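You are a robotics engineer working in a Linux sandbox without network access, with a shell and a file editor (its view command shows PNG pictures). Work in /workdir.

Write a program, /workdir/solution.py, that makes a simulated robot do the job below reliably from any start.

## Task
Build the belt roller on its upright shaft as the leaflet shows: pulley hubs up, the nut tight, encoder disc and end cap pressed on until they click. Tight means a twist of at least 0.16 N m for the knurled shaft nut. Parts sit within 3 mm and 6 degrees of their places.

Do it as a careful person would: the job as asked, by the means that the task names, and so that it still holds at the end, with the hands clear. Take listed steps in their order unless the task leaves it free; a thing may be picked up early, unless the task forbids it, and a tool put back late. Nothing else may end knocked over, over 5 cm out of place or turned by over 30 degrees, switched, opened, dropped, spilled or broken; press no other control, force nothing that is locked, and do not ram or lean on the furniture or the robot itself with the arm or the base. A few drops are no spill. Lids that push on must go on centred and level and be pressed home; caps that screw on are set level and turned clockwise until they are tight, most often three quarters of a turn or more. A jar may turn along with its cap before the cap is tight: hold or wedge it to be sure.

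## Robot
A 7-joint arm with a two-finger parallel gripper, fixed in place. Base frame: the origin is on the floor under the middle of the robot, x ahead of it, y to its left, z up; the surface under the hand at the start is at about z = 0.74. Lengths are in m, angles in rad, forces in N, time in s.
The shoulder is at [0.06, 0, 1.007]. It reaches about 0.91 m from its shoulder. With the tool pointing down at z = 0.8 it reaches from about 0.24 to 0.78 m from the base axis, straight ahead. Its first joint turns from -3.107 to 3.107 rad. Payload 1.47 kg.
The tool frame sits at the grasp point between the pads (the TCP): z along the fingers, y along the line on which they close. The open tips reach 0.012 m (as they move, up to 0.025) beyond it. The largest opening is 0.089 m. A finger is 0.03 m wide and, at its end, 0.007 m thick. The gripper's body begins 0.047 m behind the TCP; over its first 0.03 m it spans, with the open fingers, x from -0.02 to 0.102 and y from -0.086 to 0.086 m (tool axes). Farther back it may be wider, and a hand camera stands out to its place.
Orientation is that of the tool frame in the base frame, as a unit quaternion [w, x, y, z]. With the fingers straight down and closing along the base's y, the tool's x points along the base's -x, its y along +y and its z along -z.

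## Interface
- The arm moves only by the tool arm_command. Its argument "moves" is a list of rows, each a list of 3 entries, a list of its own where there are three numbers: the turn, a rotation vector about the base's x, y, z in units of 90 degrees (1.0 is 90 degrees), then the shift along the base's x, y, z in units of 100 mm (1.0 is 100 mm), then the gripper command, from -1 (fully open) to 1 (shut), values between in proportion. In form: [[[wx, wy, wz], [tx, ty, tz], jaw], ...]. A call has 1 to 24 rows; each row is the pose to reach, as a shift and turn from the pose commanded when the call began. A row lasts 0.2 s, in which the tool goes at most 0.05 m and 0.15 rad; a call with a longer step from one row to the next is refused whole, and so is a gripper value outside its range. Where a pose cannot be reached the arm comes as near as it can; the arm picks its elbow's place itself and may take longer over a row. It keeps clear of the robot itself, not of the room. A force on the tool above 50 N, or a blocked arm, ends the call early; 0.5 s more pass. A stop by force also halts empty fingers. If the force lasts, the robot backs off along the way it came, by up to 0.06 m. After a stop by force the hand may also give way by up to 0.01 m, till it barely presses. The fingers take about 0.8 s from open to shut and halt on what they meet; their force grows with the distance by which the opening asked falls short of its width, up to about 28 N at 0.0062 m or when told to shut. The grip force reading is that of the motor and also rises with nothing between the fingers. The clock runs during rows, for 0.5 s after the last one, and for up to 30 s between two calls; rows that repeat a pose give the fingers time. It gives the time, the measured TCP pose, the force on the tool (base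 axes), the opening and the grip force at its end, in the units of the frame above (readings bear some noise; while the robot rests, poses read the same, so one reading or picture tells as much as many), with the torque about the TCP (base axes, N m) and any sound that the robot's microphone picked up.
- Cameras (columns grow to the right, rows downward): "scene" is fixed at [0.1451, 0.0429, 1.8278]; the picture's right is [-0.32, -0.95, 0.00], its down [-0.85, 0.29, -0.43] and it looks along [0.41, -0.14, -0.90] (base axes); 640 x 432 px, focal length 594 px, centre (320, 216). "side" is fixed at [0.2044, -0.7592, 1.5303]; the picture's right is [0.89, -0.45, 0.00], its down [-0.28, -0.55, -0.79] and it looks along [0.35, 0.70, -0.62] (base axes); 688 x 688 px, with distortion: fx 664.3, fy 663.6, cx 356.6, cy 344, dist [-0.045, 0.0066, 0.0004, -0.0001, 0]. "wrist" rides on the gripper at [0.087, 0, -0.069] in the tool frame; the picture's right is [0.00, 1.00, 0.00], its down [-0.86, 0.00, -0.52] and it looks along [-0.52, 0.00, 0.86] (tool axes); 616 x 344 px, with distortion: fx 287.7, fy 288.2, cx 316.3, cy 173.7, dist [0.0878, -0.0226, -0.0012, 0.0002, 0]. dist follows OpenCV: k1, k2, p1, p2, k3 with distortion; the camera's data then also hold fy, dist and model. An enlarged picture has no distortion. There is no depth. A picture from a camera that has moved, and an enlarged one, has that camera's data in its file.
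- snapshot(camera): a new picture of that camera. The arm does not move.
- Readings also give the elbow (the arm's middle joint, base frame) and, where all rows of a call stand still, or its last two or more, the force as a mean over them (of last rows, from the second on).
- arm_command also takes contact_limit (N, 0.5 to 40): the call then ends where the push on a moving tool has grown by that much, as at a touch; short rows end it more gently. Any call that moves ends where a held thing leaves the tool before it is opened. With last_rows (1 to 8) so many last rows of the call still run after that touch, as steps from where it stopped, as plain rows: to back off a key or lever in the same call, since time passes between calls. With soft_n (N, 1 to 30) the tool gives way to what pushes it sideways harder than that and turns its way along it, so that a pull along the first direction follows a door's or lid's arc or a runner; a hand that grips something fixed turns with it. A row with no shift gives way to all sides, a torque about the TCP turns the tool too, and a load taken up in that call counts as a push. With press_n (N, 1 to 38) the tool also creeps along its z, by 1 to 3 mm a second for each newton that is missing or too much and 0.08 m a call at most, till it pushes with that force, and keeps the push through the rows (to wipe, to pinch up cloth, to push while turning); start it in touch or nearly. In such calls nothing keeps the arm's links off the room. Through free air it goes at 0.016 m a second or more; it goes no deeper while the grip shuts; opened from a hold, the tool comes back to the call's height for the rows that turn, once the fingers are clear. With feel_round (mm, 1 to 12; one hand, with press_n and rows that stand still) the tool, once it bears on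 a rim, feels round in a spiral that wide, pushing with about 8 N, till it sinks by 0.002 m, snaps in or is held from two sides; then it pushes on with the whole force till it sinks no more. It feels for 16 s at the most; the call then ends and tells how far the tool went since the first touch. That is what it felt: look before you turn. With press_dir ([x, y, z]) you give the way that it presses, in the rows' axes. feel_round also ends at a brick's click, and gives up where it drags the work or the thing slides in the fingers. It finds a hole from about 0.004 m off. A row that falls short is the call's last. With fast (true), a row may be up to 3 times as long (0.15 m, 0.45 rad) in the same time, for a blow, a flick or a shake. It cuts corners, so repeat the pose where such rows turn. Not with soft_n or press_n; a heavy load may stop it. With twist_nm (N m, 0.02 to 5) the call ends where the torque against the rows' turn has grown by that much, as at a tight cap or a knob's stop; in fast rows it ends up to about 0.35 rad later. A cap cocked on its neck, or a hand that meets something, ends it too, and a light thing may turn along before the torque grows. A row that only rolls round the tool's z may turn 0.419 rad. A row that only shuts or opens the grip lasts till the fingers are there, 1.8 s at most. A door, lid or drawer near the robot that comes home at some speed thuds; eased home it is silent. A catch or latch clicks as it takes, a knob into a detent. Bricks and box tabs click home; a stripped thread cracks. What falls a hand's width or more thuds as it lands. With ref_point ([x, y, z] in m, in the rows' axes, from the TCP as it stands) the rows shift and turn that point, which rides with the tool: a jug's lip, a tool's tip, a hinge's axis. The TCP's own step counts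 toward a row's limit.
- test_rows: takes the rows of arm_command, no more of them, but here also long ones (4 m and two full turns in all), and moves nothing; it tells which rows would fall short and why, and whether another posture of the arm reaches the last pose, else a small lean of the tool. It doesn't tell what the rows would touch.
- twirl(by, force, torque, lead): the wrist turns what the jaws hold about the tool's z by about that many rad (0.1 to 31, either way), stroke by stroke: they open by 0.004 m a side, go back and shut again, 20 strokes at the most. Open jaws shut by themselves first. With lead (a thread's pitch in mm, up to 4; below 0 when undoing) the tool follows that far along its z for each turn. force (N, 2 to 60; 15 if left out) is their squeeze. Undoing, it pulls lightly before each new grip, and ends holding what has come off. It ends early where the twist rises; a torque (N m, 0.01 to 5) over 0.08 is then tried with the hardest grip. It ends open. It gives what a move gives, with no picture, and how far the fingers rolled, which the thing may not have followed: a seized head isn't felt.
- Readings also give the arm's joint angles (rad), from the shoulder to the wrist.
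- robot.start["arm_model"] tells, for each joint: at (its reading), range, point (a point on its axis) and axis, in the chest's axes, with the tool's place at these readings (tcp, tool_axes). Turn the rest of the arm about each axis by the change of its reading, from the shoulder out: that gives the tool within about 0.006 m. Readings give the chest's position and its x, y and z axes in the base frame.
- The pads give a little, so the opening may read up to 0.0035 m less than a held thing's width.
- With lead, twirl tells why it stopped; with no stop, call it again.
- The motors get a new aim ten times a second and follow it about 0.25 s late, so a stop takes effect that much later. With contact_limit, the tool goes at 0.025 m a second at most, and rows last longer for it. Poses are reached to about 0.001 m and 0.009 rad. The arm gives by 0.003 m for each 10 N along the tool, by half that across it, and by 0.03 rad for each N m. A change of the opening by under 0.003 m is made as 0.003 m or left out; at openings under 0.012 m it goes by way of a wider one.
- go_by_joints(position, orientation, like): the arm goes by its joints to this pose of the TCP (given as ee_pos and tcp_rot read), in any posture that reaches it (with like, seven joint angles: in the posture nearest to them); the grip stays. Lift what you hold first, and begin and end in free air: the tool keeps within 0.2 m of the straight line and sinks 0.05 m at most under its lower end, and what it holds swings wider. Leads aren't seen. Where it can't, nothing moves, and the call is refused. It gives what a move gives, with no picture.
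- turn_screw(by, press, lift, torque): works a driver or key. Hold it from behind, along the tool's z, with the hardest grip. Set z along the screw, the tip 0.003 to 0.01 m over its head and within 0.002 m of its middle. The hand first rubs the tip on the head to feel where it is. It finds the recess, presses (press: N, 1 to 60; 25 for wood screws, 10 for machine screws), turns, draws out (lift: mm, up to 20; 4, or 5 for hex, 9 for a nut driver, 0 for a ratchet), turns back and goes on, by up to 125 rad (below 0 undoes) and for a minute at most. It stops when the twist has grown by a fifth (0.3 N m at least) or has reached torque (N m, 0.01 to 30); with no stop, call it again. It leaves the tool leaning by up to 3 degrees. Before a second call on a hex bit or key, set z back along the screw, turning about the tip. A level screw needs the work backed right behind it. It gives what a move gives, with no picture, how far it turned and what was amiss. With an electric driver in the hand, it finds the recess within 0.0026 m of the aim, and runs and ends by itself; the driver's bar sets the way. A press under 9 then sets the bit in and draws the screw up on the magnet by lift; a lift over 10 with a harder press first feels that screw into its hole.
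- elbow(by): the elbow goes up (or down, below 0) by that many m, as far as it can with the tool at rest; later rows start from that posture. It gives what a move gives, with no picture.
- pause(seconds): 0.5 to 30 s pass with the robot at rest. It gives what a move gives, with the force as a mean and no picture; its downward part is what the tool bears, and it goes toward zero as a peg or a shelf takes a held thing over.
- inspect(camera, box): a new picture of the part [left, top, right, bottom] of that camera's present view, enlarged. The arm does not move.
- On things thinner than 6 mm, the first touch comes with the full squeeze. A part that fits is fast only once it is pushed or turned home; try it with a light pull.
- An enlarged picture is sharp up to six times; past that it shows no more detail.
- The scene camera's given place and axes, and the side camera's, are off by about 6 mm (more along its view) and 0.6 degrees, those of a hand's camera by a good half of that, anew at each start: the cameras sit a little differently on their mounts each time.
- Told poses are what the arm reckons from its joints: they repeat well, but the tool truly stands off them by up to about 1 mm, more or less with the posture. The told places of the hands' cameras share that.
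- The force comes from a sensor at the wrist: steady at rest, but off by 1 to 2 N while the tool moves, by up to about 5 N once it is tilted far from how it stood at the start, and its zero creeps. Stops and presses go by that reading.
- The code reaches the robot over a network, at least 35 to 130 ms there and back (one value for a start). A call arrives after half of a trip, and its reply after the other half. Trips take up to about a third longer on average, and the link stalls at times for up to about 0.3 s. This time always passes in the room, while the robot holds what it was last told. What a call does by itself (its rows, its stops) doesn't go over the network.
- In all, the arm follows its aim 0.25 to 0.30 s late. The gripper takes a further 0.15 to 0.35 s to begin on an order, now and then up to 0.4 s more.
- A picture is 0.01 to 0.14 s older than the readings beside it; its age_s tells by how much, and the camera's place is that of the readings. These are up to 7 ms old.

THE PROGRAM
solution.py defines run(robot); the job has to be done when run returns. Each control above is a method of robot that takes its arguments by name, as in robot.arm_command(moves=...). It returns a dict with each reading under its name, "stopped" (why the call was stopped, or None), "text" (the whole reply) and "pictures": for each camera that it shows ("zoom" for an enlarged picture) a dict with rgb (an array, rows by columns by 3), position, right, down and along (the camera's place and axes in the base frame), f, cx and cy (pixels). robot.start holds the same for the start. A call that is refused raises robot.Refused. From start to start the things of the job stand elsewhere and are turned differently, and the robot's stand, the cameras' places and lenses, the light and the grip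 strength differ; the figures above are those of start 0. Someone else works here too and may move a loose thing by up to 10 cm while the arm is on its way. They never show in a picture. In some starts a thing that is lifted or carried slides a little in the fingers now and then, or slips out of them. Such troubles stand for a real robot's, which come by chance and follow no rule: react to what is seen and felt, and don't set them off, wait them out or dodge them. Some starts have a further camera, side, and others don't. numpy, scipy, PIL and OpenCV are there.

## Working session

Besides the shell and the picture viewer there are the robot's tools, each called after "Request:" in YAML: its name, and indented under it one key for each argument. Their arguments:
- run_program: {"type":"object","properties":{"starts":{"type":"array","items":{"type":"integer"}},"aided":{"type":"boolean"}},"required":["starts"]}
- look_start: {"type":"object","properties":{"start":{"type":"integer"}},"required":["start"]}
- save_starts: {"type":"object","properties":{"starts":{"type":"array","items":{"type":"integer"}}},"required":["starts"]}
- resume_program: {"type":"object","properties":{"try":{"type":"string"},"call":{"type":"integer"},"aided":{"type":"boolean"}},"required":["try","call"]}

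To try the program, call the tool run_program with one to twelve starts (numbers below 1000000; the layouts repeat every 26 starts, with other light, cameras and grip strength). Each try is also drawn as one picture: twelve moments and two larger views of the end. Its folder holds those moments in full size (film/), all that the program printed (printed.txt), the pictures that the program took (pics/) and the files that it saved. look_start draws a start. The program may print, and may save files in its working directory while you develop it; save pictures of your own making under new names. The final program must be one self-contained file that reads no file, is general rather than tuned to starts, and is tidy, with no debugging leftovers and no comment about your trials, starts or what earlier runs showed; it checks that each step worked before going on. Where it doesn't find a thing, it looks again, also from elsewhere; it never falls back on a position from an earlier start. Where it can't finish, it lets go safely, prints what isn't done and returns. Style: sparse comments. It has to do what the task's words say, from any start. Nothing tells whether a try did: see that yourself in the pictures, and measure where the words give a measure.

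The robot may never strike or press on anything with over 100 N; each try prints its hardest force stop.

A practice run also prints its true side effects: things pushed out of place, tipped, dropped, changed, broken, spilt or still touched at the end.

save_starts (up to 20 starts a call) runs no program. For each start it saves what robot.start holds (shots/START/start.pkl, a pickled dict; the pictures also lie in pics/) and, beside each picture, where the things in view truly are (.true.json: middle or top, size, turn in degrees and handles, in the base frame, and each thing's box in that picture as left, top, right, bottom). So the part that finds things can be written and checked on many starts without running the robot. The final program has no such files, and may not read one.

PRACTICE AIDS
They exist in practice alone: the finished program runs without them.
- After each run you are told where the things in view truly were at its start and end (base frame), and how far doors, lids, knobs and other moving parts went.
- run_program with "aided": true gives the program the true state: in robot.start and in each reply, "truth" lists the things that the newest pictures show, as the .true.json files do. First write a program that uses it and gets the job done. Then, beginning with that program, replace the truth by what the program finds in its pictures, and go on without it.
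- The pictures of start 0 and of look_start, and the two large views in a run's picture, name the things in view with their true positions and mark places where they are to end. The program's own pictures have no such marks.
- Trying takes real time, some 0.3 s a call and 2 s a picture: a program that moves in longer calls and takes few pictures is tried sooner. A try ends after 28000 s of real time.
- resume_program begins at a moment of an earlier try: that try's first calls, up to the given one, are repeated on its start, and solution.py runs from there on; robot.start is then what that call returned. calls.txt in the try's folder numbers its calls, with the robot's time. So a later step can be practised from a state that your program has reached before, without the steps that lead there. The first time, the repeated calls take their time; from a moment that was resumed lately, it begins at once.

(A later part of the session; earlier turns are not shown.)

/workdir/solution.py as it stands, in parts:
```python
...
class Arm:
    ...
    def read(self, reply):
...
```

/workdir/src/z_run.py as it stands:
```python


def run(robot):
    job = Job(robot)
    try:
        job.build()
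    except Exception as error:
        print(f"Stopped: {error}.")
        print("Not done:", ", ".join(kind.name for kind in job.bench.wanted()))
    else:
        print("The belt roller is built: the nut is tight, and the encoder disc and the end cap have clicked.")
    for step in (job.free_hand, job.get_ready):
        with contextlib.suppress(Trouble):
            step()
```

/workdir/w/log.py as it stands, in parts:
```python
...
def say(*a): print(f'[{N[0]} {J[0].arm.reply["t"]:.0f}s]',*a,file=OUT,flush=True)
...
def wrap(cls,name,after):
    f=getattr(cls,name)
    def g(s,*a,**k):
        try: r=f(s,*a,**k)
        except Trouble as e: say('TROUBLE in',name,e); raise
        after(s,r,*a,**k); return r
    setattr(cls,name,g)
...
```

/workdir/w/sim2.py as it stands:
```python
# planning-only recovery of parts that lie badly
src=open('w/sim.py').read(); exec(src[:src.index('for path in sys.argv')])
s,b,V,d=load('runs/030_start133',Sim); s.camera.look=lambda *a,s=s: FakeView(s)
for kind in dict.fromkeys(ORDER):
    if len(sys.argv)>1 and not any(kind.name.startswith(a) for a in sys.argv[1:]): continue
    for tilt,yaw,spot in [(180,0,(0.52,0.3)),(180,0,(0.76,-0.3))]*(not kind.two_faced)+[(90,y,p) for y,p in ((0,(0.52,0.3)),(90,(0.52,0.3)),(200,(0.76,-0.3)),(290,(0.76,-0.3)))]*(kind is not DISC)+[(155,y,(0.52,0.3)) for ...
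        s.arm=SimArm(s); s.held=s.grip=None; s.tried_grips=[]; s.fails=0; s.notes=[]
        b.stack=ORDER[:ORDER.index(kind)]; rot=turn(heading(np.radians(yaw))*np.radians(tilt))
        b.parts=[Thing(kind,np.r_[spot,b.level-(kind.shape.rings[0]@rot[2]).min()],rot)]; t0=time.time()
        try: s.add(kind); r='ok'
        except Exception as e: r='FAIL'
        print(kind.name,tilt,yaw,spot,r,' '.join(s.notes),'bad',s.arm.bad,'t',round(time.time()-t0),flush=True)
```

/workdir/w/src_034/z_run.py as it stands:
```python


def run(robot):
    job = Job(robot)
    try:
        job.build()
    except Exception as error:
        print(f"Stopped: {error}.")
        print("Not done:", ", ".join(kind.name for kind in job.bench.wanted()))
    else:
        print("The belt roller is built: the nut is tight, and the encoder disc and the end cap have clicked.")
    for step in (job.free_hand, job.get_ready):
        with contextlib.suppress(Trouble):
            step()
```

```bash
cd /workdir; cat src/e_bench.py; cat w/sim.py w/log.py w/mk.sh
```

```text
MAP_CORNER = np.array([0.1, -0.8])
MAP_SIZE = (1000, 1600)
WALL_SLOPES = np.where(np.abs(np.arange(MAP_SIZE[1]) * MM + MAP_CORNER[1]) < 0.5, 1.9, 1000)  # The leaflet leans back.
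BIN_DEPTH = 0.09


def cells(points):
    """Row and column in a map of the bench, a millimetre each."""
    return np.clip(np.round((points[..., :2] - MAP_CORNER) / MM), 0, np.array(MAP_SIZE) - 1).astype(np.int32)


def map_points(window, height):
    rows, columns = np.mgrid[window]
    return np.dstack([MAP_CORNER[0] + rows * MM, MAP_CORNER[1] + columns * MM, np.full(rows.shape, height)])


def paint(image, points, margin, value):
    hull = cv2.convexHull(cells(points)[:, ::-1].copy())
    cv2.fillConvexPoly(image, hull, value)
    cv2.polylines(image, [np.vstack([hull, hull[:1]])], True, value, max(2 * round(margin / MM), 1))
    return image


def peaks(response, least, apart):
    """Cells of the highest responses, strongest first."""
    response = response.copy()
    while response.max() > least:
        row, column = np.unravel_index(response.argmax(), response.shape)
        yield np.array([row, column])
        cv2.circle(response, (int(column), int(row)), apart, 0, -1)


def ring_response(field, radius):
    rows, columns = np.mgrid[-24:25, -24:25]
    weight = np.exp(-(np.hypot(rows, columns) - radius) ** 2)
    angle = 2 * np.arctan2(rows, columns)
    return sum(cv2.filter2D(field[..., k], -1, (wave * weight / weight.sum()).astype(np.float32))
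               for k, wave in enumerate((np.cos(angle), np.sin(angle))))


class Bench:
    """What is known of the bench and of the things on it."""

    def __init__(self):
        self.level, self.back = 0.74, 0.0
        self.plate = self.tip = self.mat = self.room = self.to_wall = None
        self.boards, self.parts, self.stack = [], [], []

    def seat(self):
        return self.level + SHAFT_SEAT + sum(kind.height for kind in self.stack)

    def rest_for(self, kind):
        """The height at which the next part comes to rest, before it is screwed or pressed home."""
        return self.tip[2] - HANGS[kind] if kind in HANGS else self.seat()

    def free_spot(self, without=None):
        points = map_points(np.s_[280:480:5, 0:1600:5], self.level)
        room = np.minimum(self.room[280:480:5, ::5], self.to_wall[280:480:5, ::5] - 0.1)
        for part in self.parts:
            if part is not without:
                room = np.minimum(room, np.linalg.norm(points - part.p, axis=-1) - part.kind.radius)
        worth = np.minimum(room, 0.06) - 0.05 * np.linalg.norm(points - [0.5, self.tip[1], self.level], axis=-1)
        return points[np.unravel_index(worth.argmax(), worth.shape)]

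    def shaft_solids(self):
        top = self.level + SHAFT_SEAT
        yield from ((self.tip[2], 0.004), (self.tip[2] - 0.023, 0.006), (top, 0.01))
        for kind in self.stack:
            yield from ((top + kind.height / 2 + high, radius) for radius, _, high in kind.bands)
            top += kind.height

    def solids(self, without=None):
        """Outlines, each with a radius to add all round. They count as solid down to the bench."""
        for fixture in [self.plate] + self.boards:
            yield from ((fixture.placed(outline), radius) for outline, radius in fixture.kind.solids)
        yield from ((np.r_[self.tip[:2], top][None], radius) for top, radius in self.shaft_solids())
        yield from ((part.placed(part.kind.shape.rings[0]), 0.0) for part in self.parts if part is not without)

    def heights(self, margin, without=None):
        image = np.full(MAP_SIZE, self.level, np.float32)
        for points, radius in sorted(self.solids(without), key=lambda solid: solid[0][:, 2].max()):
            paint(image, points, radius + margin, points[:, 2].max())
        walled = self.to_wall <= margin
        image = np.maximum(image, self.level + walled * (0.005 + np.cumsum(walled, 0) * WALL_SLOPES * MM))
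        if margin > 0.0055:
            image[cells(np.array([self.back - BIN_DEPTH - margin, 0]))[0]:] = self.level + 1
        return image

    def from_above(self, view, height):
        """The view laid onto the map: its window there, the picture and which cells it shows."""
        rows, columns = view.rgb.shape[:2]
        reach = cells(np.array([view.on_plane((u, v), height) for u in (0, columns) for v in (0, rows)]))
        window = tuple(slice(low, high + 1) for low, high in zip(reach.min(0), reach.max(0)))
        points = map_points(window, height)
        return window, sample(view.rgb, view.project(points)), view.shows(points, 2)

    def is_bare(self, rgb):
        return np.linalg.norm(tint(rgb) - self.mat, axis=-1) < 0.11

    def find_fixtures(self, views):
        self.mat = np.median([tint(view.rgb)[::4, ::4] for view in views], axis=(0, 1, 2))
        bare = np.zeros(MAP_SIZE, bool)
        for view in views:
            window, rgb, shown = self.from_above(view, self.level + 0.004)
            bare[window] |= shown & self.is_bare(rgb)
        self.boards = list(self.find_slabs(~bare, BOARDS, views))
        self.plate = self.plate or next(self.find_slabs(~bare, [PLATE], views), None)
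        if self.plate is None:
            raise Trouble("the shaft's base is not in sight")
        if self.tip is None:
            self.tip = self.plate.p + UP * SHAFT_LENGTH
        wall = (~bare).astype(np.uint8)
        first = cells(np.array([0.36, 0]))[0]
        for fixture in [self.plate] + self.boards:
            paint(wall, fixture.placed(fixture.kind.solids[0][0]), 0.008, 0)
        wall[:first] = cv2.morphologyEx(wall, cv2.MORPH_OPEN, np.ones((51, 51)))[first + 26]
        wall = cv2.morphologyEx(wall, cv2.MORPH_OPEN, np.ones((51, 51)))
        self.room = cv2.distanceTransform(bare.astype(np.uint8), cv2.DIST_L2, 5) * MM
        self.to_wall = cv2.distanceTransform(1 - wall, cv2.DIST_L2, 5) * MM
        self.back = max(self.back, MAP_CORNER[0] + MM * np.flatnonzero((wall == 0).sum(1) > 250).max())

    def find_slabs(self, covered, kinds, views):
        step, half = 4, kinds[0].half
        coarse = covered[::step, ::step].astype(np.float32)
        offsets = np.dstack(np.mgrid[-36:37, -36:37]) * step * MM
        yaws, responses = np.radians(np.arange(-90, 90, 3)), []
        for yaw in yaws:
            out = (np.abs(offsets @ turn(UP * yaw)[:2, :2]) - half).max(-1)
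            body, rim, round_it = out < 0, np.abs(out + 0.006) < 0.006, np.abs(out - 0.008) < 0.006
            kernel = (body / body.sum() + rim / rim.sum()) / 2 - round_it / round_it.sum()
            responses.append(cv2.filter2D(coarse, -1, kernel.astype(np.float32)))
        best, turned = np.max(responses, axis=0), np.argmax(responses, axis=0)
        freedom = leeway(0.006 * np.eye(3)[:2], [0.04 * UP])
        for cell in itertools.islice(peaks(best, 0.73, 30), len(kinds)):
            p = np.r_[MAP_CORNER + cell * step * MM, self.level]
            yield max((Thing(kind, *fit(kind.shape, p, turn(UP * (yaws[turned[tuple(cell)]] + flip)), views,
                                        freedom, [5, 3, 2, 1, 1, 0])) for kind in kinds for flip in (0, np.pi)),
                      key=lambda thing: thing.score + 0.03 * thing.rot[0, 0])

    def colours(self, rgb, view):
        red, blue = np.moveaxis(tint(rgb) - self.mat - [0.23, 0.09], -1, 0)
        return {"red": (red > 0.22) & (blue > -0.25), "blue": blue > 0.3, "yellow": blue < -0.33,
                "dark": rgb[..., 1] < 0.8 * np.median(view.rgb[::4, ::4, 1])}

    def behind_shaft(self, eye, points):
        """Which points the shaft, or what is on it, hides from the eye."""
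        hidden = np.zeros(points.shape[:-1], bool)
        rays = (eye - points)[..., :2] / (eye - points)[..., 2:]
        aside = self.tip[:2] - points[..., :2]
        nearest = np.sum(aside * rays, -1) / (np.sum(rays * rays, -1) + 1e-9)
        for top, radius in self.shaft_solids():
            rise = np.clip(nearest, 0, top - points[..., 2])
            hidden |= np.linalg.norm(aside - rays * rise[..., None], axis=-1) < radius + 0.002
        return hidden

    def spots(self, view):
        """Places in a view where a part may be, with the colour seen there."""
        window, rgb, shown = self.from_above(view, self.level + 0.011)
        points = map_points(window, self.level + 0.011)
        fixed, label, studs = (np.zeros(MAP_SIZE, np.uint8) for _ in range(3))
        for fixture in [self.plate] + self.boards:
            paint(fixed, fixture.placed(fixture.kind.solids[0][0]), 0.004, 1)
            for outline, radius in fixture.kind.solids[1:]:
                paint(studs, fixture.placed(outline), radius, 1)
        for board in self.boards:
            paint(label, board.placed(board.kind.label), 0.002, 1)
        usable = shown & (self.to_wall[window] > 0.012) & (studs[window] == 0) & ~self.behind_shaft(view.origin, points)
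        masks = self.colours(rgb, view)
        masks["yellow"] &= label[window] == 0
        masks["dark"] &= ~self.is_bare(rgb)
        masks["plain"] = ~self.is_bare(rgb) & (fixed[window] == 0) | masks["dark"]
        responses = [(colour, cv2.GaussianBlur((mask & usable).astype(np.float32), (0, 0), 9), 0.08)
                     for colour, mask in masks.items()]
        field = edge_field(rgb)
        responses += [(colour, (ring_response(field, outer) + ring_response(field, inner)) * usable, 0.5)
                      for colour, outer, inner in (("plain", 17, 10.5), ("dark", 9.5, 6.5), ("red", 12, 8.8))]
        for colour, response, least in responses:
            highest = response == cv2.dilate(response, np.ones((9, 9)))
            for row, column in itertools.islice(peaks(response * highest, least, 12), 30):
                if view.shows(points[row, column], 12) and 0.33 < points[row, column, 0] < 0.93:
                    yield colour, points[row, column]

    def views_of(self, point, views):
        """The two nearest views of a point that are well apart."""
        clear = [view for view in views if view.shows(point, 0.012 * view.scale(point))
                 and not self.behind_shaft(view.origin, point)]
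        clear.sort(key=lambda view: -view.scale(point))
        return clear[:1] + [view for view in clear if np.linalg.norm(view.origin - clear[0].origin) > 0.1][:1]

    def has_its_colour(self, part, views):
        kind, shares = part.kind, dict.fromkeys(("red", "blue", "yellow", "dark"), 0.0)
        offsets = np.dstack(np.mgrid[-14:15, -14:15]) / 14 * kind.radius
        for view in views:
            eye = view.origin - part.p
            behind = offsets @ view.pose()[1][:2] - 0.015 * unit(eye)
            inside = ~kind.shape.unhidden(behind.reshape(-1, 3) @ part.rot, eye @ part.rot)
            for colour, mask in self.colours(sample(view.rgb, view.project(part.p + behind)), view).items():
                shares[colour] += mask.ravel()[inside].mean() / len(views)
        foreign = max(shares[colour] for colour in ("red", "blue", "yellow") if colour != kind.colour)
        return foreign < 0.25 and shares.get(kind.colour, 1) > (0.06 if kind is BEARING else 0.35)

    def at_rest(self, part, views):
        """Sets a fitted part down on what is under it. An unlikely pose loses some of its score."""
        flat = abs(part.axis[2]) > np.cos(0.12)
        rested = Thing(part.kind, part.p, frame_on(UP * np.sign(part.axis[2])) if flat else part.rot, part.score)
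        gap = rested.lowest()[2] - self.support(part.p if flat else rested.lowest())
        if abs(gap) < 0.003 + 0.002 / (views[0].scale(part.p) * MM):
            ray = sum(unit(part.p - view.origin) for view in views)
            rested.p = part.p - ray * gap / ray[2]
        else:
            rested.score -= 0.08 if gap > -0.007 else 0.3
        rested.score -= 0.03 * (not flat) + 0.03 * (part.axis[2] < 0.5 and not part.kind.two_faced)
        return rested

    def recognise(self, kind, spot, views, reach, poses=None):
        """The best fitting pose of a part near a spot, out of the first so many that it may have."""
        guesses = []
        for guess in itertools.islice(poses_of(kind, spot, self.support(spot)), poses):
            places, scores = zip(*(seek(kind.shape, guess.p, guess.rot, view, reach) for view in views))
            guesses.append((sum(scores), places, guess.rot))
        found = []
        for _, places, rot in guesses[:1] + sorted(guesses[1:], key=lambda guess: -guess[0])[:4]:
            fits = [refit(Thing(kind, p, rot), view, 0.0015, 0.1 if found else 0.01) for p, view in zip(places, views)]
            found.append(self.at_rest(triangulated(fits, views), views))
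        return max(found, key=lambda part: part.score)

    def find_parts(self, views):
        """Takes in the parts that are plain to see. Gives those that need a closer look, the likeliest first."""
        spots, found, doubts, earlier, self.parts = [], [], [], self.parts, []
        fixed = self.heights(0)
        for colour, point in itertools.chain(*map(self.spots, views)):
            if not any(colour == other and np.linalg.norm(point - near) < 0.008 for other, near in spots):
                spots.append((colour, point))
        for poses in (1, None):
            sure = [part for part in found if part.score > 0.43 and part.kind not in (SHORT, CAP)]
            for (colour, point), kind in itertools.product(spots, dict.fromkeys(self.wanted())):
                near = self.views_of(point, views)
                explained = any(np.linalg.norm(point - part.p) < part.kind.radius + 0.004 for part in sure)
                if near and kind.colour == colour and not explained:
                    part = self.recognise(kind, point, near, 0.01, poses)
                    points = part.placed(kind.shape.rings[0])
                    sunk = np.mean(fixed[tuple(cells(points).T)] > points[:, 2] + 0.004)
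                    if part.score > 0.18 and sunk < 0.1 and self.has_its_colour(part, near):
                        found.append(part)
        for part in sorted(found, key=lambda part: (0.15 - part.score) * part.kind.radius ** 0.5):
            if part.score > 0.34 and self.is_new(part):
                self.parts.append(part)
            elif not any(other.kind is part.kind and np.linalg.norm(other.p - part.p) < 0.01 for other in doubts):
                doubts.append(part)
        needed = self.parts_of(self.wanted()[0])
        self.parts = [part for part in self.parts if part not in needed]
        return needed + earlier + doubts

    def wanted(self):
        return ORDER[len(self.stack):]

    def is_new(self, part):
        clash = any(np.linalg.norm((part.p - other.p)[:2]) < max(part.kind.radius, other.kind.radius) + 0.002
                    for other in self.parts)
        return not clash and len(self.parts_of(part.kind)) < self.wanted().count(part.kind)

    def parts_of(self, kind):
        return [part for part in self.parts if part.kind is kind]

    def support(self, point):
        for fixture in [self.plate] + self.boards:
            if np.all(np.abs((point - fixture.p) @ fixture.rot)[:2] < fixture.kind.half):
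                return self.level + fixture.kind.top
        return self.level
# planning-only dry run of the whole job
exec(open('w/dry.py').read())
class SimArm(FakeArm):
    def __init__(s,job):
        FakeArm.__init__(s); s.job=job; s.force=np.zeros(3); s.sounds=[]; s.high=0; s.bad=0; s.near=9; s.q2=0; s.swings=0
    def rows(s,shift,spin=(0,0,0),**k):
        return s.move(s.p+np.array(shift,float),turn(np.array(spin,float))@s.rot)
    def move(s,p,rot=None,**k):
        rot=s.rot if rot is None else rot; sp=turn_between(s.rot,rot)
        n=int(np.linalg.norm(p-s.p)/0.012+np.linalg.norm(sp)/0.06)+1
        pl=s.job.planner(); low=9
        for f in np.linspace(0,1,n+1)[1:]:
            q=s.model.follow(s.q,s.p+f*(p-s.p),turn(f*sp)@s.rot)
            if q is not None:
                s.q=q; _,_,J,A=s.model.forward(q); L=np.vstack([J[5]+FOREARM@A[4:6],(J[5]+J[6])/2]); d=L-s.job.bench.tip; d[:,2]=np.maximum(d[:,2],0)
                s.near=min(s.near,np.linalg.norm(d,axis=1).min()); s.q2=max(s.q2,abs(q[2]))
            else: s.bad+=1
        s.p,s.rot=p,rot; s.path.append(p)
    def jaws(s,w):
        s.width=s.opening=w
        if w==0 and s.job.grip: s.opening=s.job.grip.width-0.001
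    def swing(s,q): s.q=q; s.p,s.rot=s.model.forward(q)[:2]; s.swings+=1
    def settle(s,*a): pass
    def call(s,*a,**k): pass
class FakeView:
    def __init__(v,s): v.origin=s.arm.p+s.arm.rot@s.camera.place
    project=lambda v,p:p
    on_plane=lambda v,p,h:p
class Sim(Job):
    def study(s,part): assert len(list(itertools.islice(s.close_views(part),2)))==2
    def sight(s,part,reach,view): return Thing(part.kind,part.p,part.rot,1)
    def is_on_shaft(s,kind,b): next(s.close_views(Thing(kind,np.r_[s.bench.tip[:2],b+kind.height/2],np.eye(3)),1)); return True
    def has_clicked(s): return True
    def look_in_hand(s): pass
    def travel(s,p,rot,load=None,sink=0):
        import inspect
        r=Job.travel(s,p,rot,load,sink)
        if not r: s.notes.append('NOWAY-'+[f.function for f in inspect.stack()[1:] if f.function not in('go','<genexpr>')][0])
        return r
    def survey(s,views=()): s.fails+=1; s.get_ready(); assert s.fails<1
    def tighten(s): s.straddle(0.042,s.bench.rest_for(NUT)+0.002); s.withdraw(0.042)
    def press_home(s): return True
    def prepare(s): pass
    def hover(s):
        r=Job.hover(s); g=s.grip
        s.notes.append(f"{s.held.kind.name[:3]}:{np.degrees(np.arctan2(g.held.axis[0],-g.held.axis[2])):.0f}/{(r-s.held.kind.height/2-s.bench.rest_for(s.held.kind))*1000:.0f}"); return r
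    def set_down(s):
        s.notes.append('set-'+s.held.kind.name[:3]); Job.set_down(s); t=s.bench.parts[-1]; t.p[2]+=s.bench.level-t.lowest()[2]
for path in sys.argv[1:]:
    s,b,V,d=load(path,Sim); s.arm=SimArm(s); s.held=s.grip=None; s.tried_grips=[]; s.camera.look=lambda *a,s=s: FakeView(s); s.fails=0; s.notes=[]
    [b.parts.append(p) for p in filter(b.is_new,b.find_parts(V))]; t0=time.time()
    print(path,len(b.parts),[(p.kind.name,round(degrees_between(p.axis,UP))) for p in b.parts if p.axis[2]<0.99])
    try: s.build()
    except Exception as e:
        import traceback; print(repr(e))
    print('  ',' '.join(s.notes),'| moves',len(s.arm.path),'bad',s.arm.bad,'near',round(s.arm.near,3),'q2',round(s.arm.q2,1),'swings',s.arm.swings,'t',round(time.time()-t0))


import pickle,time,traceback
np.set_printoptions(precision=4,suppress=True,linewidth=200,legacy='1.25')
LOG={'close':[],'hand':[],'sight':[],'surveys':[]}
def pack(v): return dict(rgb=v.rgb,f=v.f,cx=v.middle[0]+.5,cy=v.middle[1]+.5,position=v.told_origin,right=v.told_axes[0],down=v.told_axes[1],along=v.told_axes[2])
OUT=open('trace.txt','w'); J=[None]; N=[0]
def say(*a): print(f'[{N[0]} {J[0].arm.reply["t"]:.0f}s]',*a,file=OUT,flush=True)
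def mm(v): return (np.array(v)*1000).round(1)
def lean_of(h): return round(np.degrees(np.arctan2(h.axis[0],-h.axis[2])),1)
def wrap(cls,name,after):
    f=getattr(cls,name)
    def g(s,*a,**k):
        try: r=f(s,*a,**k)
        except Trouble as e: say('TROUBLE in',name,e); raise
        after(s,r,*a,**k); return r
    setattr(cls,name,g)
class Counted:
    def __init__(s,r): s.r=r
    def __getattr__(s,n):
        f=getattr(s.r,n)
        if n in('start','Refused'): return f
        def g(**k):
            N[0]+=1; r=f(**k)
            if J[0] is not None:
                h=[l for l in r['text'].splitlines() if l.startswith('heard')]
                opts={a:b for a,b in k.items() if a not in('moves','box','position','orientation','like','camera')}
                if r.get('stopped') or h or 'press_n' in k or 'twist_nm' in k or n in('twirl','elbow') or INSIDE and n=='arm_command' and J[0].held: say('   ',n,opts,np.array(r['ee_pos']),*([mm((J[0].bench.tip-r['ee_pos']-J[0].arm.rot@J[0].held.p)[:2])] if J[0].held else []),*([np.round(r['joint angles'],1)] if n=='elbow' else []),'F',np.round(r.get('mean force',r['wrist_force']),1),'open',r['opening'],*(['M',r['moment']] if 'twist_nm' in k else []),(r.get('stopped') or '')[:70],*h)
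            return r
        return g
LAST=[None]; SEEN=[]; SIGHT=[None]
wrap(Camera,'window',lambda s,r,box: (LAST.__setitem__(0,r),SEEN.append(r)))
def rise(s):
    part,v,seen=SIGHT[0]; ray=seen.p-v.origin
    return v.origin[2]+(part.p-v.origin)[:2]@ray[:2]/(ray[:2]@ray[:2])*ray[2]-part.p[2]
wrap(Arm,'settle',lambda s,r,g,pt=(0,0,0): say('  settled',mm(g-s.p-s.rot@pt)))
wrap(Scout,'sweep',lambda s,r,cols,sh=None: LOG['surveys'].append((len(s.bench.stack),[pack(v) for v in r])) if len(cols)==4 else LOG.__setitem__('survey',(LOG['survey'] if cols[0]>0.2 else [])+[pack(v) for v in r]))
wrap(Scout,'adjust',lambda s,r,pairs: (LOG.update(pairs=[[pack(v) for v in p] for p in pairs],level=s.bench.level,error=s.camera.error),say('calibrated',mm(s.camera.error),s.bench.tip,s.bench.level)))
wrap(Scout,'survey',lambda s,r,*v: say('parts',len(s.bench.parts),'of',len(s.bench.wanted()),[(p.kind.name,p.p.round(3).tolist(),round(p.score,2),round(degrees_between(p.axis,UP))) for p in s.bench.parts if p.score<0.36 or p.axis[2]<0.9]))
wrap(Scout,'get_ready',lambda s,r: say('ready'))
_study=Scout.study
def study(s,part):
    p,rot=part.p,part.rot; s.views=SEEN; SEEN.clear()
    try: _study(s,part); say('study',part.kind.name,part.p,'moved',mm(part.p-p),f'score {part.score:.2f} tilt {degrees_between(part.axis,UP):.0f}')
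    finally: LOG['close'].append((part.kind.name,p,rot,[pack(v) for v in s.views]))
Scout.study=study
wrap(Scout,'sight',lambda s,r,part,reach,v: (SIGHT.__setitem__(0,(part,v,r)),LOG['sight'].append((part.kind.name,part.p,part.rot,pack(v))),say('  sight',f'{r.score:.2f}',mm(v.on_plane(v.project(r.p),part.p[2])-part.p))))
def hand_log(s,r):
    LOG['hand'].append((s.held.kind.name,s.arm.p,s.arm.rot,s.grip.held.p,s.grip.held.rot,s.held.p,s.held.rot,pack(LAST[0]),s.arm.opening))
    say('  in hand',f'{s.held.score:.2f}',mm(s.held.p),lean_of(s.held),'planned',mm(s.grip.held.p),lean_of(s.grip.held),f'w {s.grip.width:.3f} open {s.arm.opening} direct {s.grip.direct} cost {s.grip.cost:.1f}','q',s.arm.q.round(1))
wrap(Job,'look_in_hand',hand_log)
wrap(Job,'hover',lambda s,r: say('  hover: low',round(r,4),'fall',mm(r-s.held.kind.height/2-s.bench.rest_for(s.held.kind)),'F',s.arm.force.round(1)))
wrap(Job,'is_on_shaft',lambda s,r,k,b: say('  on shaft',k.name,mm(rise(s)) if r else 'NO'))
wrap(Job,'set_down',lambda s,r: say('set down',s.bench.parts[-1].kind.name,s.bench.parts[-1].p))
for n in ('pick','thread','tighten','press_disc','press_cap','choose'): wrap(Job,n,lambda *a,**k:0)
INSIDE=[]
wrap(Job,'hover',lambda s,r: INSIDE.append(1))
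wrap(Job,'let_go',lambda s,r: INSIDE.clear()); wrap(Job,'free_hand',lambda s,r: INSIDE.clear())
wrap(Job,'__init__',lambda s,r,robot: J.__setitem__(0,s))
_build=Job.build
def build(s):
    try: _build(s)
    except Exception: print(traceback.format_exc()[-700:]); raise
Job.build=build
final_run=run
def run(robot):
    t0=time.process_time()
    try: final_run(Counted(robot))
    finally:
        say('end cpu',round(time.process_time()-t0)); pickle.dump(LOG,open('log.pkl','wb'))
#!/bin/bash
cd /workdir; cat src/[a-y]_*.py "$@" > solution.py
```

```bash
cd /workdir; cat w/o1.txt w/o2.txt | cut -c1-330; cat /tmp/bash_jobs.1000/0ef3c8a080e7/stderr | tail
```

```text
runs/030_start131 14 []
   bea:45/59 sho:38/50 pul:38/63 pul:38/47 pul:0/65 lon:10/46 pul:0/27 pul:0/11 pul:0/0 sho:20/0 bea:0/0 nut:0/0 enc:38/0 end:0/0 | moves 266 bad 0 near 0.084 q2 2.6 swings 1 t 50
runs/030_start132 14 [('pulley', 29), ('short spacer', 90)]
   bea:45/59 sho:38/50 pul:38/63 pul:38/47 pul:0/65 lon:0/45 pul:0/27 pul:0/11 pul:0/0 sho:53/7 bea:20/0 nut:0/0 enc:0/0 end:0/0 | moves 260 bad 0 near 0.078 q2 2.6 swings 1 t 48
runs/030_start133 14 [('short spacer', 41)]
   bea:45/59 sho:38/50 pul:38/63 pul:38/47 pul:0/65 lon:0/45 pul:0/27 pul:0/11 pul:0/0 sho:60/0 bea:0/0 nut:0/0 enc:10/0 end:-10/0 | moves 259 bad 0 near 0.081 q2 2.5 swings 2 t 42
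runs/030_start134 14 [('end cap', 165), ('short spacer', 34)]
   bea:45/59 sho:45/51 pul:38/63 pul:38/47 pul:0/65 lon:30/0 pul:0/27 pul:0/11 pul:0/0 sho:-10/0 bea:0/0 nut:0/0 enc:0/0 set-end end:45/0 | moves 280 bad 0 near 0.061 q2 0.9 swings 0 t 54
runs/030_start135 14 [('pulley', 28), ('short spacer', 10)]
   bea:45/59 sho:38/53 pul:38/63 pul:38/47 pul:0/65 lon:0/45 pul:0/27 pul:0/11 pul:-10/0 sho:0/0 bea:0/0 nut:0/0 enc:0/0 end:0/0 | moves 264 bad 0 near 0.073 q2 2.7 swings 1 t 37
runs/030_start136 14 []
   bea:45/59 sho:38/51 pul:38/63 pul:38/47 pul:0/66 lon:0/45 pul:0/28 NOWAY-pick pul:0/12 pul:0/0 sho:60/0 bea:0/0 nut:0/0 enc:10/0 end:0/0 | moves 258 bad 0 near 0.063 q2 2.7 swings 4 t 62
runs/032_start137 14 [('pulley', 24)]
   bea:45/59 sho:38/50 pul:38/63 pul:38/47 pul:0/65 lon:0/45 pul:-10/27 pul:-10/11 NOWAY-pick pul:20/0 sho:0/0 bea:0/0 nut:0/0 enc:0/0 end:0/0 | moves 265 bad 0 near 0.076 q2 2.6 swings 3 t 50
runs/032_start138 14 [('nut', 51)]
   bea:45/59 sho:38/51 pul:38/63 pul:38/47 pul:0/66 lon:-10/46 pul:0/28 pul:0/12 pul:0/0 sho:0/0 bea:0/0 nut:38/0 enc:0/0 end:0/0 | moves 258 bad 0 near 0.085 q2 1.8 swings 2 t 55
runs/032_start139 14 [('pulley', 17)]
   bea:45/59 sho:38/50 pul:38/63 pul:38/47 pul:0/65 lon:0/45 pul:0/27 pul:0/11 pul:-10/0 sho:0/0 bea:0/0 nut:10/0 enc:20/0 end:0/0 | moves 256 bad 0 near 0.078 q2 2.5 swings 2 t 48
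runs/032_start140 14 [('pulley', 16)]
   bea:45/59 sho:38/50 pul:38/63 pul:38/47 pul:0/65 lon:0/45 pul:0/27 pul:0/11 pul:-10/0 sho:0/0 bea:30/0 nut:0/0 enc:0/0 end:0/0 | moves 267 bad 0 near 0.075 q2 2.7 swings 1 t 44
runs/032_start141 14 [('pulley', 24), ('long spacer', 91)]
   bea:45/59 sho:38/50 pul:38/63 pul:38/47 pul:0/65 lon:53/0 pul:0/27 pul:0/11 pul:10/0 sho:0/0 bea:-10/0 nut:0/0 enc:0/0 end:0/0 | moves 271 bad 0 near 0.069 q2 2.7 swings 2 t 50
runs/032_start142 14 []
   bea:45/59 sho:38/50 pul:38/63 pul:38/47 pul:0/65 lon:10/45 pul:0/27 pul:0/11 pul:10/0 sho:45/0 bea:0/0 nut:0/0 enc:0/0 end:-10/0 | moves 254 bad 0 near 0.073 q2 2.8 swings 2 t 54
runs/034_start143 14 [('bearing', 32), ('short spacer', 18)]
   bea:38/59 sho:38/57 pul:38/63 pul:38/47 pul:0/65 lon:0/45 pul:0/27 pul:0/11 pul:38/0 sho:0/0 bea:10/0 nut:10/0 enc:10/0 end:0/0 | moves 259 bad 0 near 0.085 q2 2.7 swings 2 t 49
runs/034_start144 14 [('pulley', 24)]
   bea:45/59 sho:38/50 pul:38/32 pul:38/16 pul:0/65 lon:0/45 pul:0/27 pul:-10/11 pul:38/0 sho:0/0 bea:0/0 nut:0/0 enc:0/0 end:0/0 | moves 258 bad 0 near 0.081 q2 2.7 swings 1 t 46
runs/034_start145 14 []
   bea:45/58 sho:38/50 pul:38/63 pul:38/47 pul:0/65 lon:0/45 pul:0/27 pul:0/11 pul:30/0 sho:0/0 bea:0/0 nut:-10/0 enc:0/0 end:0/0 | moves 260 bad 0 near 0.085 q2 2.7 swings 2 t 38
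runs/034_start146 13 [('bearing', 25)]
Trying again: no pulley is in sight that the fingers can get at
AssertionError()
   bea:45/59 sho:38/50 pul:38/63 pul:38/47 pul:0/65 lon:0/45 pul:0/27 pul:0/11 | moves 149 bad 0 near 0.087 q2 1.8 swings 3 t 29
runs/034_start147 14 [('bearing', 27)]
   bea:45/59 sho:38/50 pul:38/63 pul:38/47 pul:0/65 lon:-10/45 pul:0/27 pul:30/3 pul:45/0 sho:0/0 bea:-10/0 nut:-10/0 enc:0/0 end:0/0 | moves 259 bad 0 near 0.07 q2 2.7 swings 2 t 53
runs/035_start149 14 [('pulley', 156)]
   bea:45/58 sho:38/50 pul:38/63 pul:38/47 pul:0/65 lon:0/45 pul:0/27 pul:0/11 set-pul pul:60/0 sho:45/0 bea:0/0 nut:0/0 enc:0/0 end:0/0 | moves 272 bad 0 near 0.081 q2 2.8 swings 2 t 52
runs/035_start150 14 []
   bea:45/59 sho:38/51 NOWAY-close_views pul:38/63 pul:38/47 pul:0/66 lon:0/45 pul:0/28 pul:0/12 pul:0/0 sho:0/0 bea:10/0 nut:0/0 enc:0/0 end:10/0 | moves 258 bad 0 near 0.072 q2 2.4 swings 2 t 51
runs/035_start151 14 []
   set-lon bea:45/59 sho:38/51 pul:38/63 pul:38/47 pul:0/66 lon:0/45 pul:0/28 pul:0/12 pul:0/0 sho:-10/0 bea:0/0 nut:-10/0 enc:45/0 end:0/0 | moves 274 bad 0 near 0.075 q2 2.9 swings 3 t 53
runs/035_start152 14 [('pulley', 24)]
   bea:45/59 sho:38/51 pul:38/64 pul:38/48 pul:0/66 lon:0/45 pul:0/28 pul:0/12 pul:20/0 sho:-10/0 bea:-10/0 nut:0/0 enc:0/0 NOWAY-pick end:10/0 | moves 260 bad 0 near 0.075 q2 2.0 swings 2 t 49
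runs/035_start153 14 [('short spacer', 17), ('short spacer', 91)]
   bea:45/59 sho:38/50 pul:38/63 pul:38/47 pul:0/65 lon:0/45 pul:0/27 pul:0/11 pul:0/0 sho:45/5 bea:0/0 nut:20/0 enc:0/0 end:0/0 | moves 261 bad 0 near 0.058 q2 2.7 swings 4 t 42
runs/035_start174 14 [('pulley', 19), ('pulley', 26)]
   bea:45/58 sho:38/50 pul:45/32 pul:45/16 pul:0/65 lon:10/45 pul:0/27 pul:10/11 pul:0/0 sho:0/0 bea:0/0 nut:0/0 enc:0/0 end:0/0 | moves 266 bad 0 near 0.065 q2 2.7 swings 1 t 52
```

```bash
cd /workdir; sed -e 's/        s.p,s.rot=p,rot; s.path.append(p)/        s.p,s.rot=p,rot; s.path.append(p); import inspect; print([f.function for f in inspect.stack()[1:7] if f.function not in ("step","travel","go","<genexpr>")][:2],np.round(p,2),np.round(s.q,1))/' w/sim.py > w/sim_v.py; OMP_NUM_THREADS=1 python w/sim_v.py runs/030_start131 | awk 'NR<90' | cut -c1-150
```

```text
runs/030_start131 14 []
['close_views', 'study'] [ 0.73 -0.36  0.88] [-0.4  1.  -0.2  0.8  0.2  1.   0. ]
['close_views', 'study'] [ 0.64 -0.49  0.88] [-0.6  1.  -0.2  0.8  0.2  1.  -0.2]
['pick', 'add'] [ 0.72 -0.45  0.81] [-0.9  1.1  0.4  1.1  0.5  0.4 -1.2]
['pick', 'add'] [ 0.72 -0.45  0.8 ] [-0.9  1.1  0.4  1.1  0.5  0.4 -1.2]
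['pick', 'add'] [ 0.72 -0.45  0.77] [-0.9  1.2  0.4  1.1  0.5  0.4 -1.3]
['pick', 'add'] [ 0.72 -0.45  0.8 ] [-0.9  1.1  0.4  1.1  0.5  0.4 -1.2]
['hover', 'hover'] [ 0.72 -0.45  0.81] [-0.9  1.1  0.4  1.1  0.5  0.4 -1.2]
['hover', 'hover'] [ 0.68 -0.12  0.81] [-0.9  0.8  0.9  2.1  0.8 -0.4 -1.2]
['hover', 'hover'] [ 0.68 -0.12  1.01] [-0.3  0.1  0.2  2.1  0.6  0.2 -0.7]
['hover', 'hover'] [ 0.68 -0.05  1.01] [ 0.7  0.4 -0.6  1.7 -0.7  0.9  1.6]
['hover', 'hover'] [ 0.68 -0.05  1.  ] [ 0.7  0.4 -0.6  1.7 -0.7  0.9  1.6]
['rows', 'thread'] [ 0.68 -0.05  0.98] [ 0.6  0.4 -0.6  1.7 -0.7  0.9  1.6]
['rows', 'thread'] [ 0.68 -0.05  0.95] [ 0.6  0.5 -0.6  1.8 -0.7  0.8  1.7]
['rows', 'thread'] [ 0.68 -0.05  0.93] [ 0.6  0.5 -0.6  1.8 -0.7  0.8  1.7]
['rows', 'thread'] [ 0.68 -0.05  0.9 ] [ 0.6  0.5 -0.6  1.8 -0.7  0.7  1.8]
['rows', 'thread'] [ 0.68 -0.05  0.88] [ 0.6  0.6 -0.6  1.8 -0.7  0.7  1.8]
['rows', 'thread'] [ 0.68 -0.05  0.86] [ 0.6  0.6 -0.6  1.8 -0.7  0.7  1.8]
['thread', 'add'] [ 0.68 -0.05  1.01] [ 0.7  0.4 -0.6  1.7 -0.7  0.9  1.6]
['close_views', 'is_on_shaft'] [0.64 0.03 0.99] [ 0.4  0.2 -0.3  1.8  0.   0.9  0.1]
['close_views', 'is_on_shaft'] [0.64 0.03 0.91] [ 0.4  0.3 -0.3  2.   0.1  0.7  0.1]
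['close_views', 'study'] [ 0.55 -0.11  0.89] [ 0.3  0.1 -0.5  2.3 -0.   0.5  0.2]
['close_views', 'study'] [ 0.55 -0.11  0.88] [ 0.3  0.1 -0.5  2.3 -0.   0.5  0.2]
['close_views', 'study'] [ 0.5  -0.25  0.88] [ 0.1  0.1 -0.6  2.3  0.2  0.5 -0.3]
['pick', 'add'] [ 0.57 -0.2   0.82] [-0.3  0.4 -0.2  2.1  1.3  0.7 -2.1]
['pick', 'add'] [ 0.57 -0.2   0.8 ] [-0.3  0.4 -0.2  2.1  1.3  0.7 -2.1]
['pick', 'add'] [ 0.57 -0.2   0.77] [-0.3  0.5 -0.2  2.1  1.4  0.6 -2.2]
['pick', 'add'] [ 0.57 -0.2   0.81] [-0.3  0.4 -0.2  2.1  1.3  0.7 -2.1]
['hover', 'hover'] [ 0.57 -0.2   0.81] [-0.3  0.4 -0.2  2.1  1.3  0.7 -2.1]
['hover', 'hover'] [ 0.65 -0.11  0.81] [-0.2  0.5 -0.1  2.   1.3  0.5 -1.9]
['hover', 'hover'] [ 0.65 -0.11  1.01] [-0.1  0.1 -0.2  1.9  0.8  0.7 -1.3]
['hover', 'hover'] [ 0.68 -0.05  1.01] [ 0.5  0.4 -0.5  1.7 -0.6  1.   1.5]
['hover', 'hover'] [ 0.68 -0.05  1.  ] [ 0.5  0.4 -0.5  1.7 -0.6  1.   1.5]
['rows', 'thread'] [ 0.68 -0.05  0.98] [ 0.5  0.4 -0.5  1.7 -0.6  0.9  1.5]
['rows', 'thread'] [ 0.68 -0.05  0.95] [ 0.5  0.4 -0.5  1.7 -0.6  0.9  1.6]
['rows', 'thread'] [ 0.68 -0.05  0.93] [ 0.5  0.5 -0.5  1.8 -0.6  0.8  1.6]
['rows', 'thread'] [ 0.68 -0.05  0.9 ] [ 0.5  0.5 -0.5  1.8 -0.6  0.8  1.6]
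['rows', 'thread'] [ 0.68 -0.05  0.88] [ 0.5  0.5 -0.5  1.8 -0.6  0.7  1.7]
['rows', 'thread'] [ 0.68 -0.05  0.86] [ 0.5  0.6 -0.5  1.8 -0.6  0.7  1.7]
['thread', 'add'] [ 0.68 -0.05  1.01] [ 0.5  0.4 -0.5  1.6 -0.6  1.   1.5]
['close_views', 'is_on_shaft'] [0.64 0.03 1.  ] [ 0.3  0.2 -0.2  1.8  0.   0.9  0.1]
['close_views', 'is_on_shaft'] [0.64 0.03 0.92] [ 0.3  0.3 -0.2  1.9  0.   0.7  0.1]
['close_views', 'study'] [0.74 0.2  0.88] [ 0.4  0.7 -0.1  1.3  0.   0.8  0.1]
['close_views', 'study'] [0.77 0.05 0.88] [ 0.1  0.7 -0.1  1.3  0.1  0.8 -0.2]
['pick', 'add'] [0.8  0.13 0.82] [-0.2  0.9  0.4  1.4  0.3  0.4 -1.1]
['pick', 'add'] [0.8  0.13 0.81] [-0.2  0.9  0.4  1.4  0.3  0.4 -1.1]
['pick', 'add'] [0.8  0.13 0.78] [-0.2  1.   0.4  1.4  0.3  0.3 -1.1]
['pick', 'add'] [0.8  0.13 0.81] [-0.2  0.9  0.4  1.4  0.3  0.4 -1.1]
['hover', 'hover'] [0.8  0.13 0.81] [-0.2  0.9  0.4  1.4  0.3  0.4 -1.1]
['hover', 'hover'] [0.72 0.01 0.81] [ 1.   1.2 -1.2  1.6  0.6  0.8  1.1]
['hover', 'hover'] [0.72 0.01 1.02] [ 1.   1.  -1.4  1.4  0.4  1.1  1. ]
['hover', 'hover'] [ 0.68 -0.05  1.02] [ 1.1  0.9 -1.5  1.6  0.4  1.   0.9]
['hover', 'hover'] [ 0.68 -0.05  1.01] [ 1.1  0.9 -1.5  1.7  0.4  0.9  0.9]
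['rows', 'thread'] [ 0.68 -0.05  0.99] [ 1.1  1.  -1.4  1.7  0.5  0.9  0.9]
['rows', 'thread'] [ 0.68 -0.05  0.96] [ 1.1  1.  -1.4  1.7  0.5  0.9  0.9]
['rows', 'thread'] [ 0.68 -0.05  0.94] [ 1.1  1.  -1.4  1.8  0.5  0.8  0.9]
['rows', 'thread'] [ 0.68 -0.05  0.91] [ 1.1  1.  -1.3  1.8  0.5  0.8  0.9]
['rows', 'thread'] [ 0.68 -0.05  0.89] [ 1.1  1.  -1.3  1.8  0.5  0.7  0.9]
['thread', 'add'] [ 0.68 -0.05  1.02] [ 1.1  0.9 -1.5  1.6  0.4  1.   0.9]
['get_ready', 'close_views'] [0.43 0.   1.08] [ 2.3  0.7 -2.6  2.3  0.5  1.3 -0.4]
['close_views', 'is_on_shaft'] [0.64 0.03 0.94] [ 0.   0.2  0.1  1.9 -0.1  0.7  0.2]
['close_views', 'study'] [0.52 0.04 0.88] [ 0.  -0.1  0.1  2.4 -0.1  0.5  0.3]
['close_views', 'study'] [ 0.51 -0.11  0.88] [-0.1 -0.1 -0.1  2.4  0.1  0.5 -0.3]
['pick', 'add'] [ 0.56 -0.03  0.82] [ 0.1  0.2 -0.1  2.4 -1.4  0.4  2.1]
['pick', 'add'] [ 0.56 -0.03  0.81] [ 0.1  0.2 -0.1  2.3 -1.4  0.4  2.1]
['pick', 'add'] [ 0.56 -0.03  0.78] [ 0.1  0.3 -0.1  2.3 -1.6  0.4  2.3]
['pick', 'add'] [ 0.56 -0.03  0.81] [ 0.1  0.2 -0.1  2.3 -1.4  0.4  2.1]
['hover', 'hover'] [ 0.56 -0.03  0.82] [ 0.1  0.2 -0.1  2.4 -1.4  0.4  2.1]
['hover', 'hover'] [ 0.64 -0.03  0.82] [ 0.1  0.5 -0.   1.9 -1.   0.8  2. ]
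['hover', 'hover'] [ 0.64 -0.03  1.02] [ 0.1  0.2  0.   1.8 -0.7  1.1  1.6]
['hover', 'hover'] [ 0.68 -0.05  1.02] [ 0.1  0.3  0.   1.6 -0.7  1.1  1.6]
['hover', 'hover'] [ 0.68 -0.05  1.01] [ 0.1  0.3  0.   1.6 -0.7  1.1  1.6]
['rows', 'thread'] [ 0.68 -0.05  0.99] [ 0.1  0.4  0.   1.7 -0.8  1.   1.6]
['rows', 'thread'] [ 0.68 -0.05  0.96] [ 0.1  0.4 -0.   1.7 -0.8  1.   1.7]
['rows', 'thread'] [ 0.68 -0.05  0.94] [ 0.1  0.4 -0.   1.7 -0.8  0.9  1.7]
['rows', 'thread'] [ 0.68 -0.05  0.91] [ 0.1  0.4 -0.   1.7 -0.8  0.9  1.7]
['rows', 'thread'] [ 0.68 -0.05  0.89] [ 0.1  0.5 -0.   1.8 -0.8  0.9  1.8]
['thread', 'add'] [ 0.68 -0.05  1.02] [ 0.1  0.3  0.   1.6 -0.7  1.1  1.6]
['close_views', 'is_on_shaft'] [0.64 0.03 1.  ] [-0.1  0.2  0.2  1.8 -0.1  0.9  0.2]
['close_views', 'is_on_shaft'] [0.64 0.03 0.95] [-0.1  0.2  0.2  1.9 -0.1  0.8  0.2]
['close_views', 'study'] [ 0.57 -0.04  0.88] [-0.2  0.1  0.1  2.3 -0.1  0.5  0.2]
['close_views', 'study'] [ 0.54 -0.19  0.88] [-0.4  0.1  0.   2.3  0.1  0.5 -0.2]
['pick', 'add'] [ 0.6  -0.12  0.82] [-0.3  0.5  0.   1.9 -0.   0.8  0.1]
['pick', 'add'] [ 0.6  -0.12  0.8 ] [-0.3  0.5  0.   1.9 -0.   0.8  0.1]
['pick', 'add'] [ 0.6  -0.12  0.77] [-0.3  0.5  0.   1.9 -0.   0.7  0.1]
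['pick', 'add'] [ 0.6  -0.12  0.81] [-0.3  0.5  0.   1.9 -0.   0.8  0.1]
['hover', 'hover'] [ 0.62 -0.09  0.8 ] [-0.2  0.5  0.1  1.8 -0.1  0.8 -0. ]
['hover', 'hover'] [ 0.62 -0.09  1.01] [-0.2  0.3  0.1  1.5 -0.   1.3 -0. ]
['hover', 'hover'] [ 0.68 -0.05  1.01] [-0.2  0.6  0.1  1.1 -0.1  1.4  0. ]
```

```bash
cd /workdir; python - <<'E'
s=open('w/log.py').read()
s=s.replace("INSIDE=[]\n","wrap(Job,'draw_nearer',lambda s,r,part: say('draw nearer',r,part.p))\nwrap(Scout,'travel',lambda s,r,p,*a,**k: r or say('NOWAY',p,s.arm.q.round(1)))\nINSIDE=[]\n")
s=s.replace("h=[l for l in r['text'].splitlines() if l.startswith('heard')]","h=[l for l in r['text'].splitlines() if l.startswith('heard') or 'leant' in l or 'hardest press' in l and l not in TOLD and not TOLD.append(l)]")
s=s.replace("class Counted:","TOLD=[]\nclass Counted:")
s=s.replace("lambda s,r: say('ready'))","lambda s,r: say('ready',s.arm.q.round(1)))")
open('w/log.py','w').write(s)
E
w/mk.sh src/z_run.py w/log.py; python -c "import ast;ast.parse(open('solution.py').read())"; cat w/tr.py; (OMP_NUM_THREADS=1 timeout 550 python w/sim2.py 2>&1 | tail -40 | cut -c1-200)
```

```text
# compact digest of traces
import sys,re,os,glob
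def nums(s): return [float(x) for x in re.findall(r'-?\d+\.?\d*(?:e-?\d+)?',s)]
for path in [p for a in sys.argv[1:] for p in sorted(glob.glob(f"/workdir/runs/{int(a):03d}_*") if int(a)<100 else glob.glob(f"/workdir/runs/*_start{a}"))[(0 if int(a)<100 else -1):]]:
    print('==',os.path.basename(path),'layout',int(path.split('start')[1])%26)
    out=[];cur=None;mins={}
    def low(k,v): mins[k]=min(mins.get(k,9),v)
    for l in open(path+'/trace.txt'):
        l=l.strip(); n=l.split()[0][1:]; t=l.split('] ',1)[1].strip()
        t=re.sub(r'\s+',' ',t).replace('arm_command ','').replace('stopped in row','row')
        t=re.sub(r'the force on the tool changed.*?(?= heard|$)','TOUCH',t)
        if t.startswith('study'):
            cur=t.split(' [')[0][6:]; sc,tilt=nums(t.split('score')[1])[:2]; low('study',sc); mv=nums(t.split('moved')[1])[:3]
            if tilt>5 or max(map(abs,mv))>3 or sc<0.4: out.append(f'{n} {t}')
        elif t.startswith('sight'):
            v=nums(t); low('sight',v[0])
            if v[0]<0.3 or max(map(abs,v[1:3]))>1.2: out.append(f'{n} {cur} {t}')
        elif t.startswith('in hand'):
            v=nums(t); low('hand',v[0])
            if v[0]<0.2 or max(abs(a-b) for a,b in zip(v[1:4],v[5:8]))>2.5 or abs(v[4]-v[8])>5 or 'False' in t and False: out.append(f'{n} {cur} {t.split(" q ")[0]}')
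        elif t.startswith('on shaft'):
            v=nums(t.split(cur)[-1]) if cur else []
            if not v or abs(v[0])>1.7: out.append(f'{n} {t}')
        elif t.startswith('hover'):
            if nums(t)[1]>72: out.append(f'{n} {cur} {t}')
        elif t.startswith(('settled','elbow','calibrated')):
            if t.startswith('calibrated') and 'all' in os.environ.get('V',''): out.append(t)
        elif t.startswith('parts'):
            v=nums(t)
            if v[0]!=v[1] or int(n)>90: out.append(f'{n} {t}')
        elif t.startswith("{'contact_limit'"):
            f=nums(t.split(' F ')[1])[:3]
            if 'TOUCH' in t: mins['touch']=mins.get('touch',0)+1
            if 'heard' in t or 'left' in t or 'TOUCH' in t and int(n)>45 and ': 5}' not in t or max(map(abs,f))>6: out.append(f'{n} {cur} {t}')
        elif t.startswith("{} ") and 'row' not in t and 'heard' not in t:
            f=nums(t.split(' F ')[1])[:3]; mins['plain']=mins.get('plain',0)+1
            if max(map(abs,f))>7: out.append(f'{n} {cur} {t}')
        elif t.startswith("{'press_n'"):
            if 'heard' in t: mins[cur[:7]]=nums(t)[0]
        elif t.startswith('twirl'): mins['twirls']=mins.get('twirls',0)+1; mins['nutz']=nums(t.split('}')[1])[2]
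        elif t.startswith("{'twist_nm'") and 'torque grew' in t: mins['tight']=1
        elif t.startswith('TROUBLE'):
            if not out or out[-1].split(' ',4)[-1]!=t.split(' ',3)[-1]: out.append(f'{n} {t}')
        elif t.startswith('ready'): mins['ready']=mins.get('ready',0)+1
        elif t.startswith('end'): mins['end']=l.split(']')[0][1:]+' '+t[4:]
        else: out.append(f'{n} {cur} {t}')
    lim=int(os.environ.get('N',22))
    for o in out[:lim]: print('  ',o[:200])
    if len(out)>lim: print('   ...',len(out)-lim,'more')
    print('  ',mins)
bearing 90 0 (0.52, 0.3) ok bea:53/5 bad 0 t 3
bearing 90 90 (0.52, 0.3) ok bea:53/5 bad 0 t 3
bearing 90 200 (0.76, -0.3) ok set-bea bea:53/5 bad 0 t 5
bearing 90 290 (0.76, -0.3) ok bea:45/66 bad 0 t 4
short spacer 90 0 (0.52, 0.3) ok sho:53/12 bad 0 t 3
short spacer 90 90 (0.52, 0.3) ok sho:53/12 bad 0 t 3
short spacer 90 200 (0.76, -0.3) ok set-sho sho:53/12 bad 0 t 6
short spacer 90 290 (0.76, -0.3) ok sho:-35/7 bad 0 t 3
pulley 180 0 (0.52, 0.3) ok set-pul pul:60/0 bad 0 t 4
pulley 180 0 (0.76, -0.3) ok set-pul pul:60/0 bad 0 t 6
pulley 90 0 (0.52, 0.3) ok pul:60/0 bad 0 t 3
pulley 90 90 (0.52, 0.3) ok pul:60/0 bad 0 t 3
pulley 90 200 (0.76, -0.3) ok pul:90/0 bad 0 t 4
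pulley 90 290 (0.76, -0.3) ok pul:-35/0 bad 0 t 3
pulley 155 0 (0.52, 0.3) ok set-pul pul:60/0 bad 0 t 4
pulley 155 90 (0.52, 0.3) ok set-pul pul:60/0 bad 0 t 4
pulley 155 180 (0.52, 0.3) ok set-pul pul:60/0 bad 0 t 4
long spacer 90 0 (0.52, 0.3) ok lon:45/0 bad 0 t 3
long spacer 90 90 (0.52, 0.3) ok lon:53/0 bad 0 t 3
long spacer 90 200 (0.76, -0.3) ok set-lon lon:45/0 bad 0 t 6
long spacer 90 290 (0.76, -0.3) ok lon:45/0 bad 0 t 3
nut 180 0 (0.52, 0.3) ok set-nut nut:53/0 bad 0 t 5
nut 180 0 (0.76, -0.3) ok set-nut nut:45/0 bad 0 t 7
nut 90 0 (0.52, 0.3) ok nut:45/0 bad 0 t 2
nut 90 90 (0.52, 0.3) ok nut:53/0 bad 0 t 2
nut 90 200 (0.76, -0.3) ok set-nut nut:45/0 bad 0 t 4
nut 90 290 (0.76, -0.3) ok nut:45/0 bad 0 t 3
encoder disc 180 0 (0.52, 0.3) ok set-enc enc:53/0 bad 0 t 3
encoder disc 180 0 (0.76, -0.3) ok set-enc enc:53/0 bad 0 t 5
encoder disc 155 0 (0.52, 0.3) ok enc:-105/0 bad 0 t 3
encoder disc 155 90 (0.52, 0.3) ok enc:-105/0 bad 0 t 3
encoder disc 155 180 (0.52, 0.3) ok enc:-105/0 bad 0 t 3
end cap 180 0 (0.52, 0.3) ok set-end end:53/0 bad 0 t 5
end cap 180 0 (0.76, -0.3) ok set-end end:53/0 bad 0 t 5
end cap 90 0 (0.52, 0.3) ok end:45/0 bad 0 t 2
end cap 90 90 (0.52, 0.3) ok end:53/0 bad 0 t 2
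end cap 90 200 (0.76, -0.3) ok set-end end:45/0 bad 0 t 4
end cap 90 290 (0.76, -0.3) ok end:-35/0 bad 0 t 3
```

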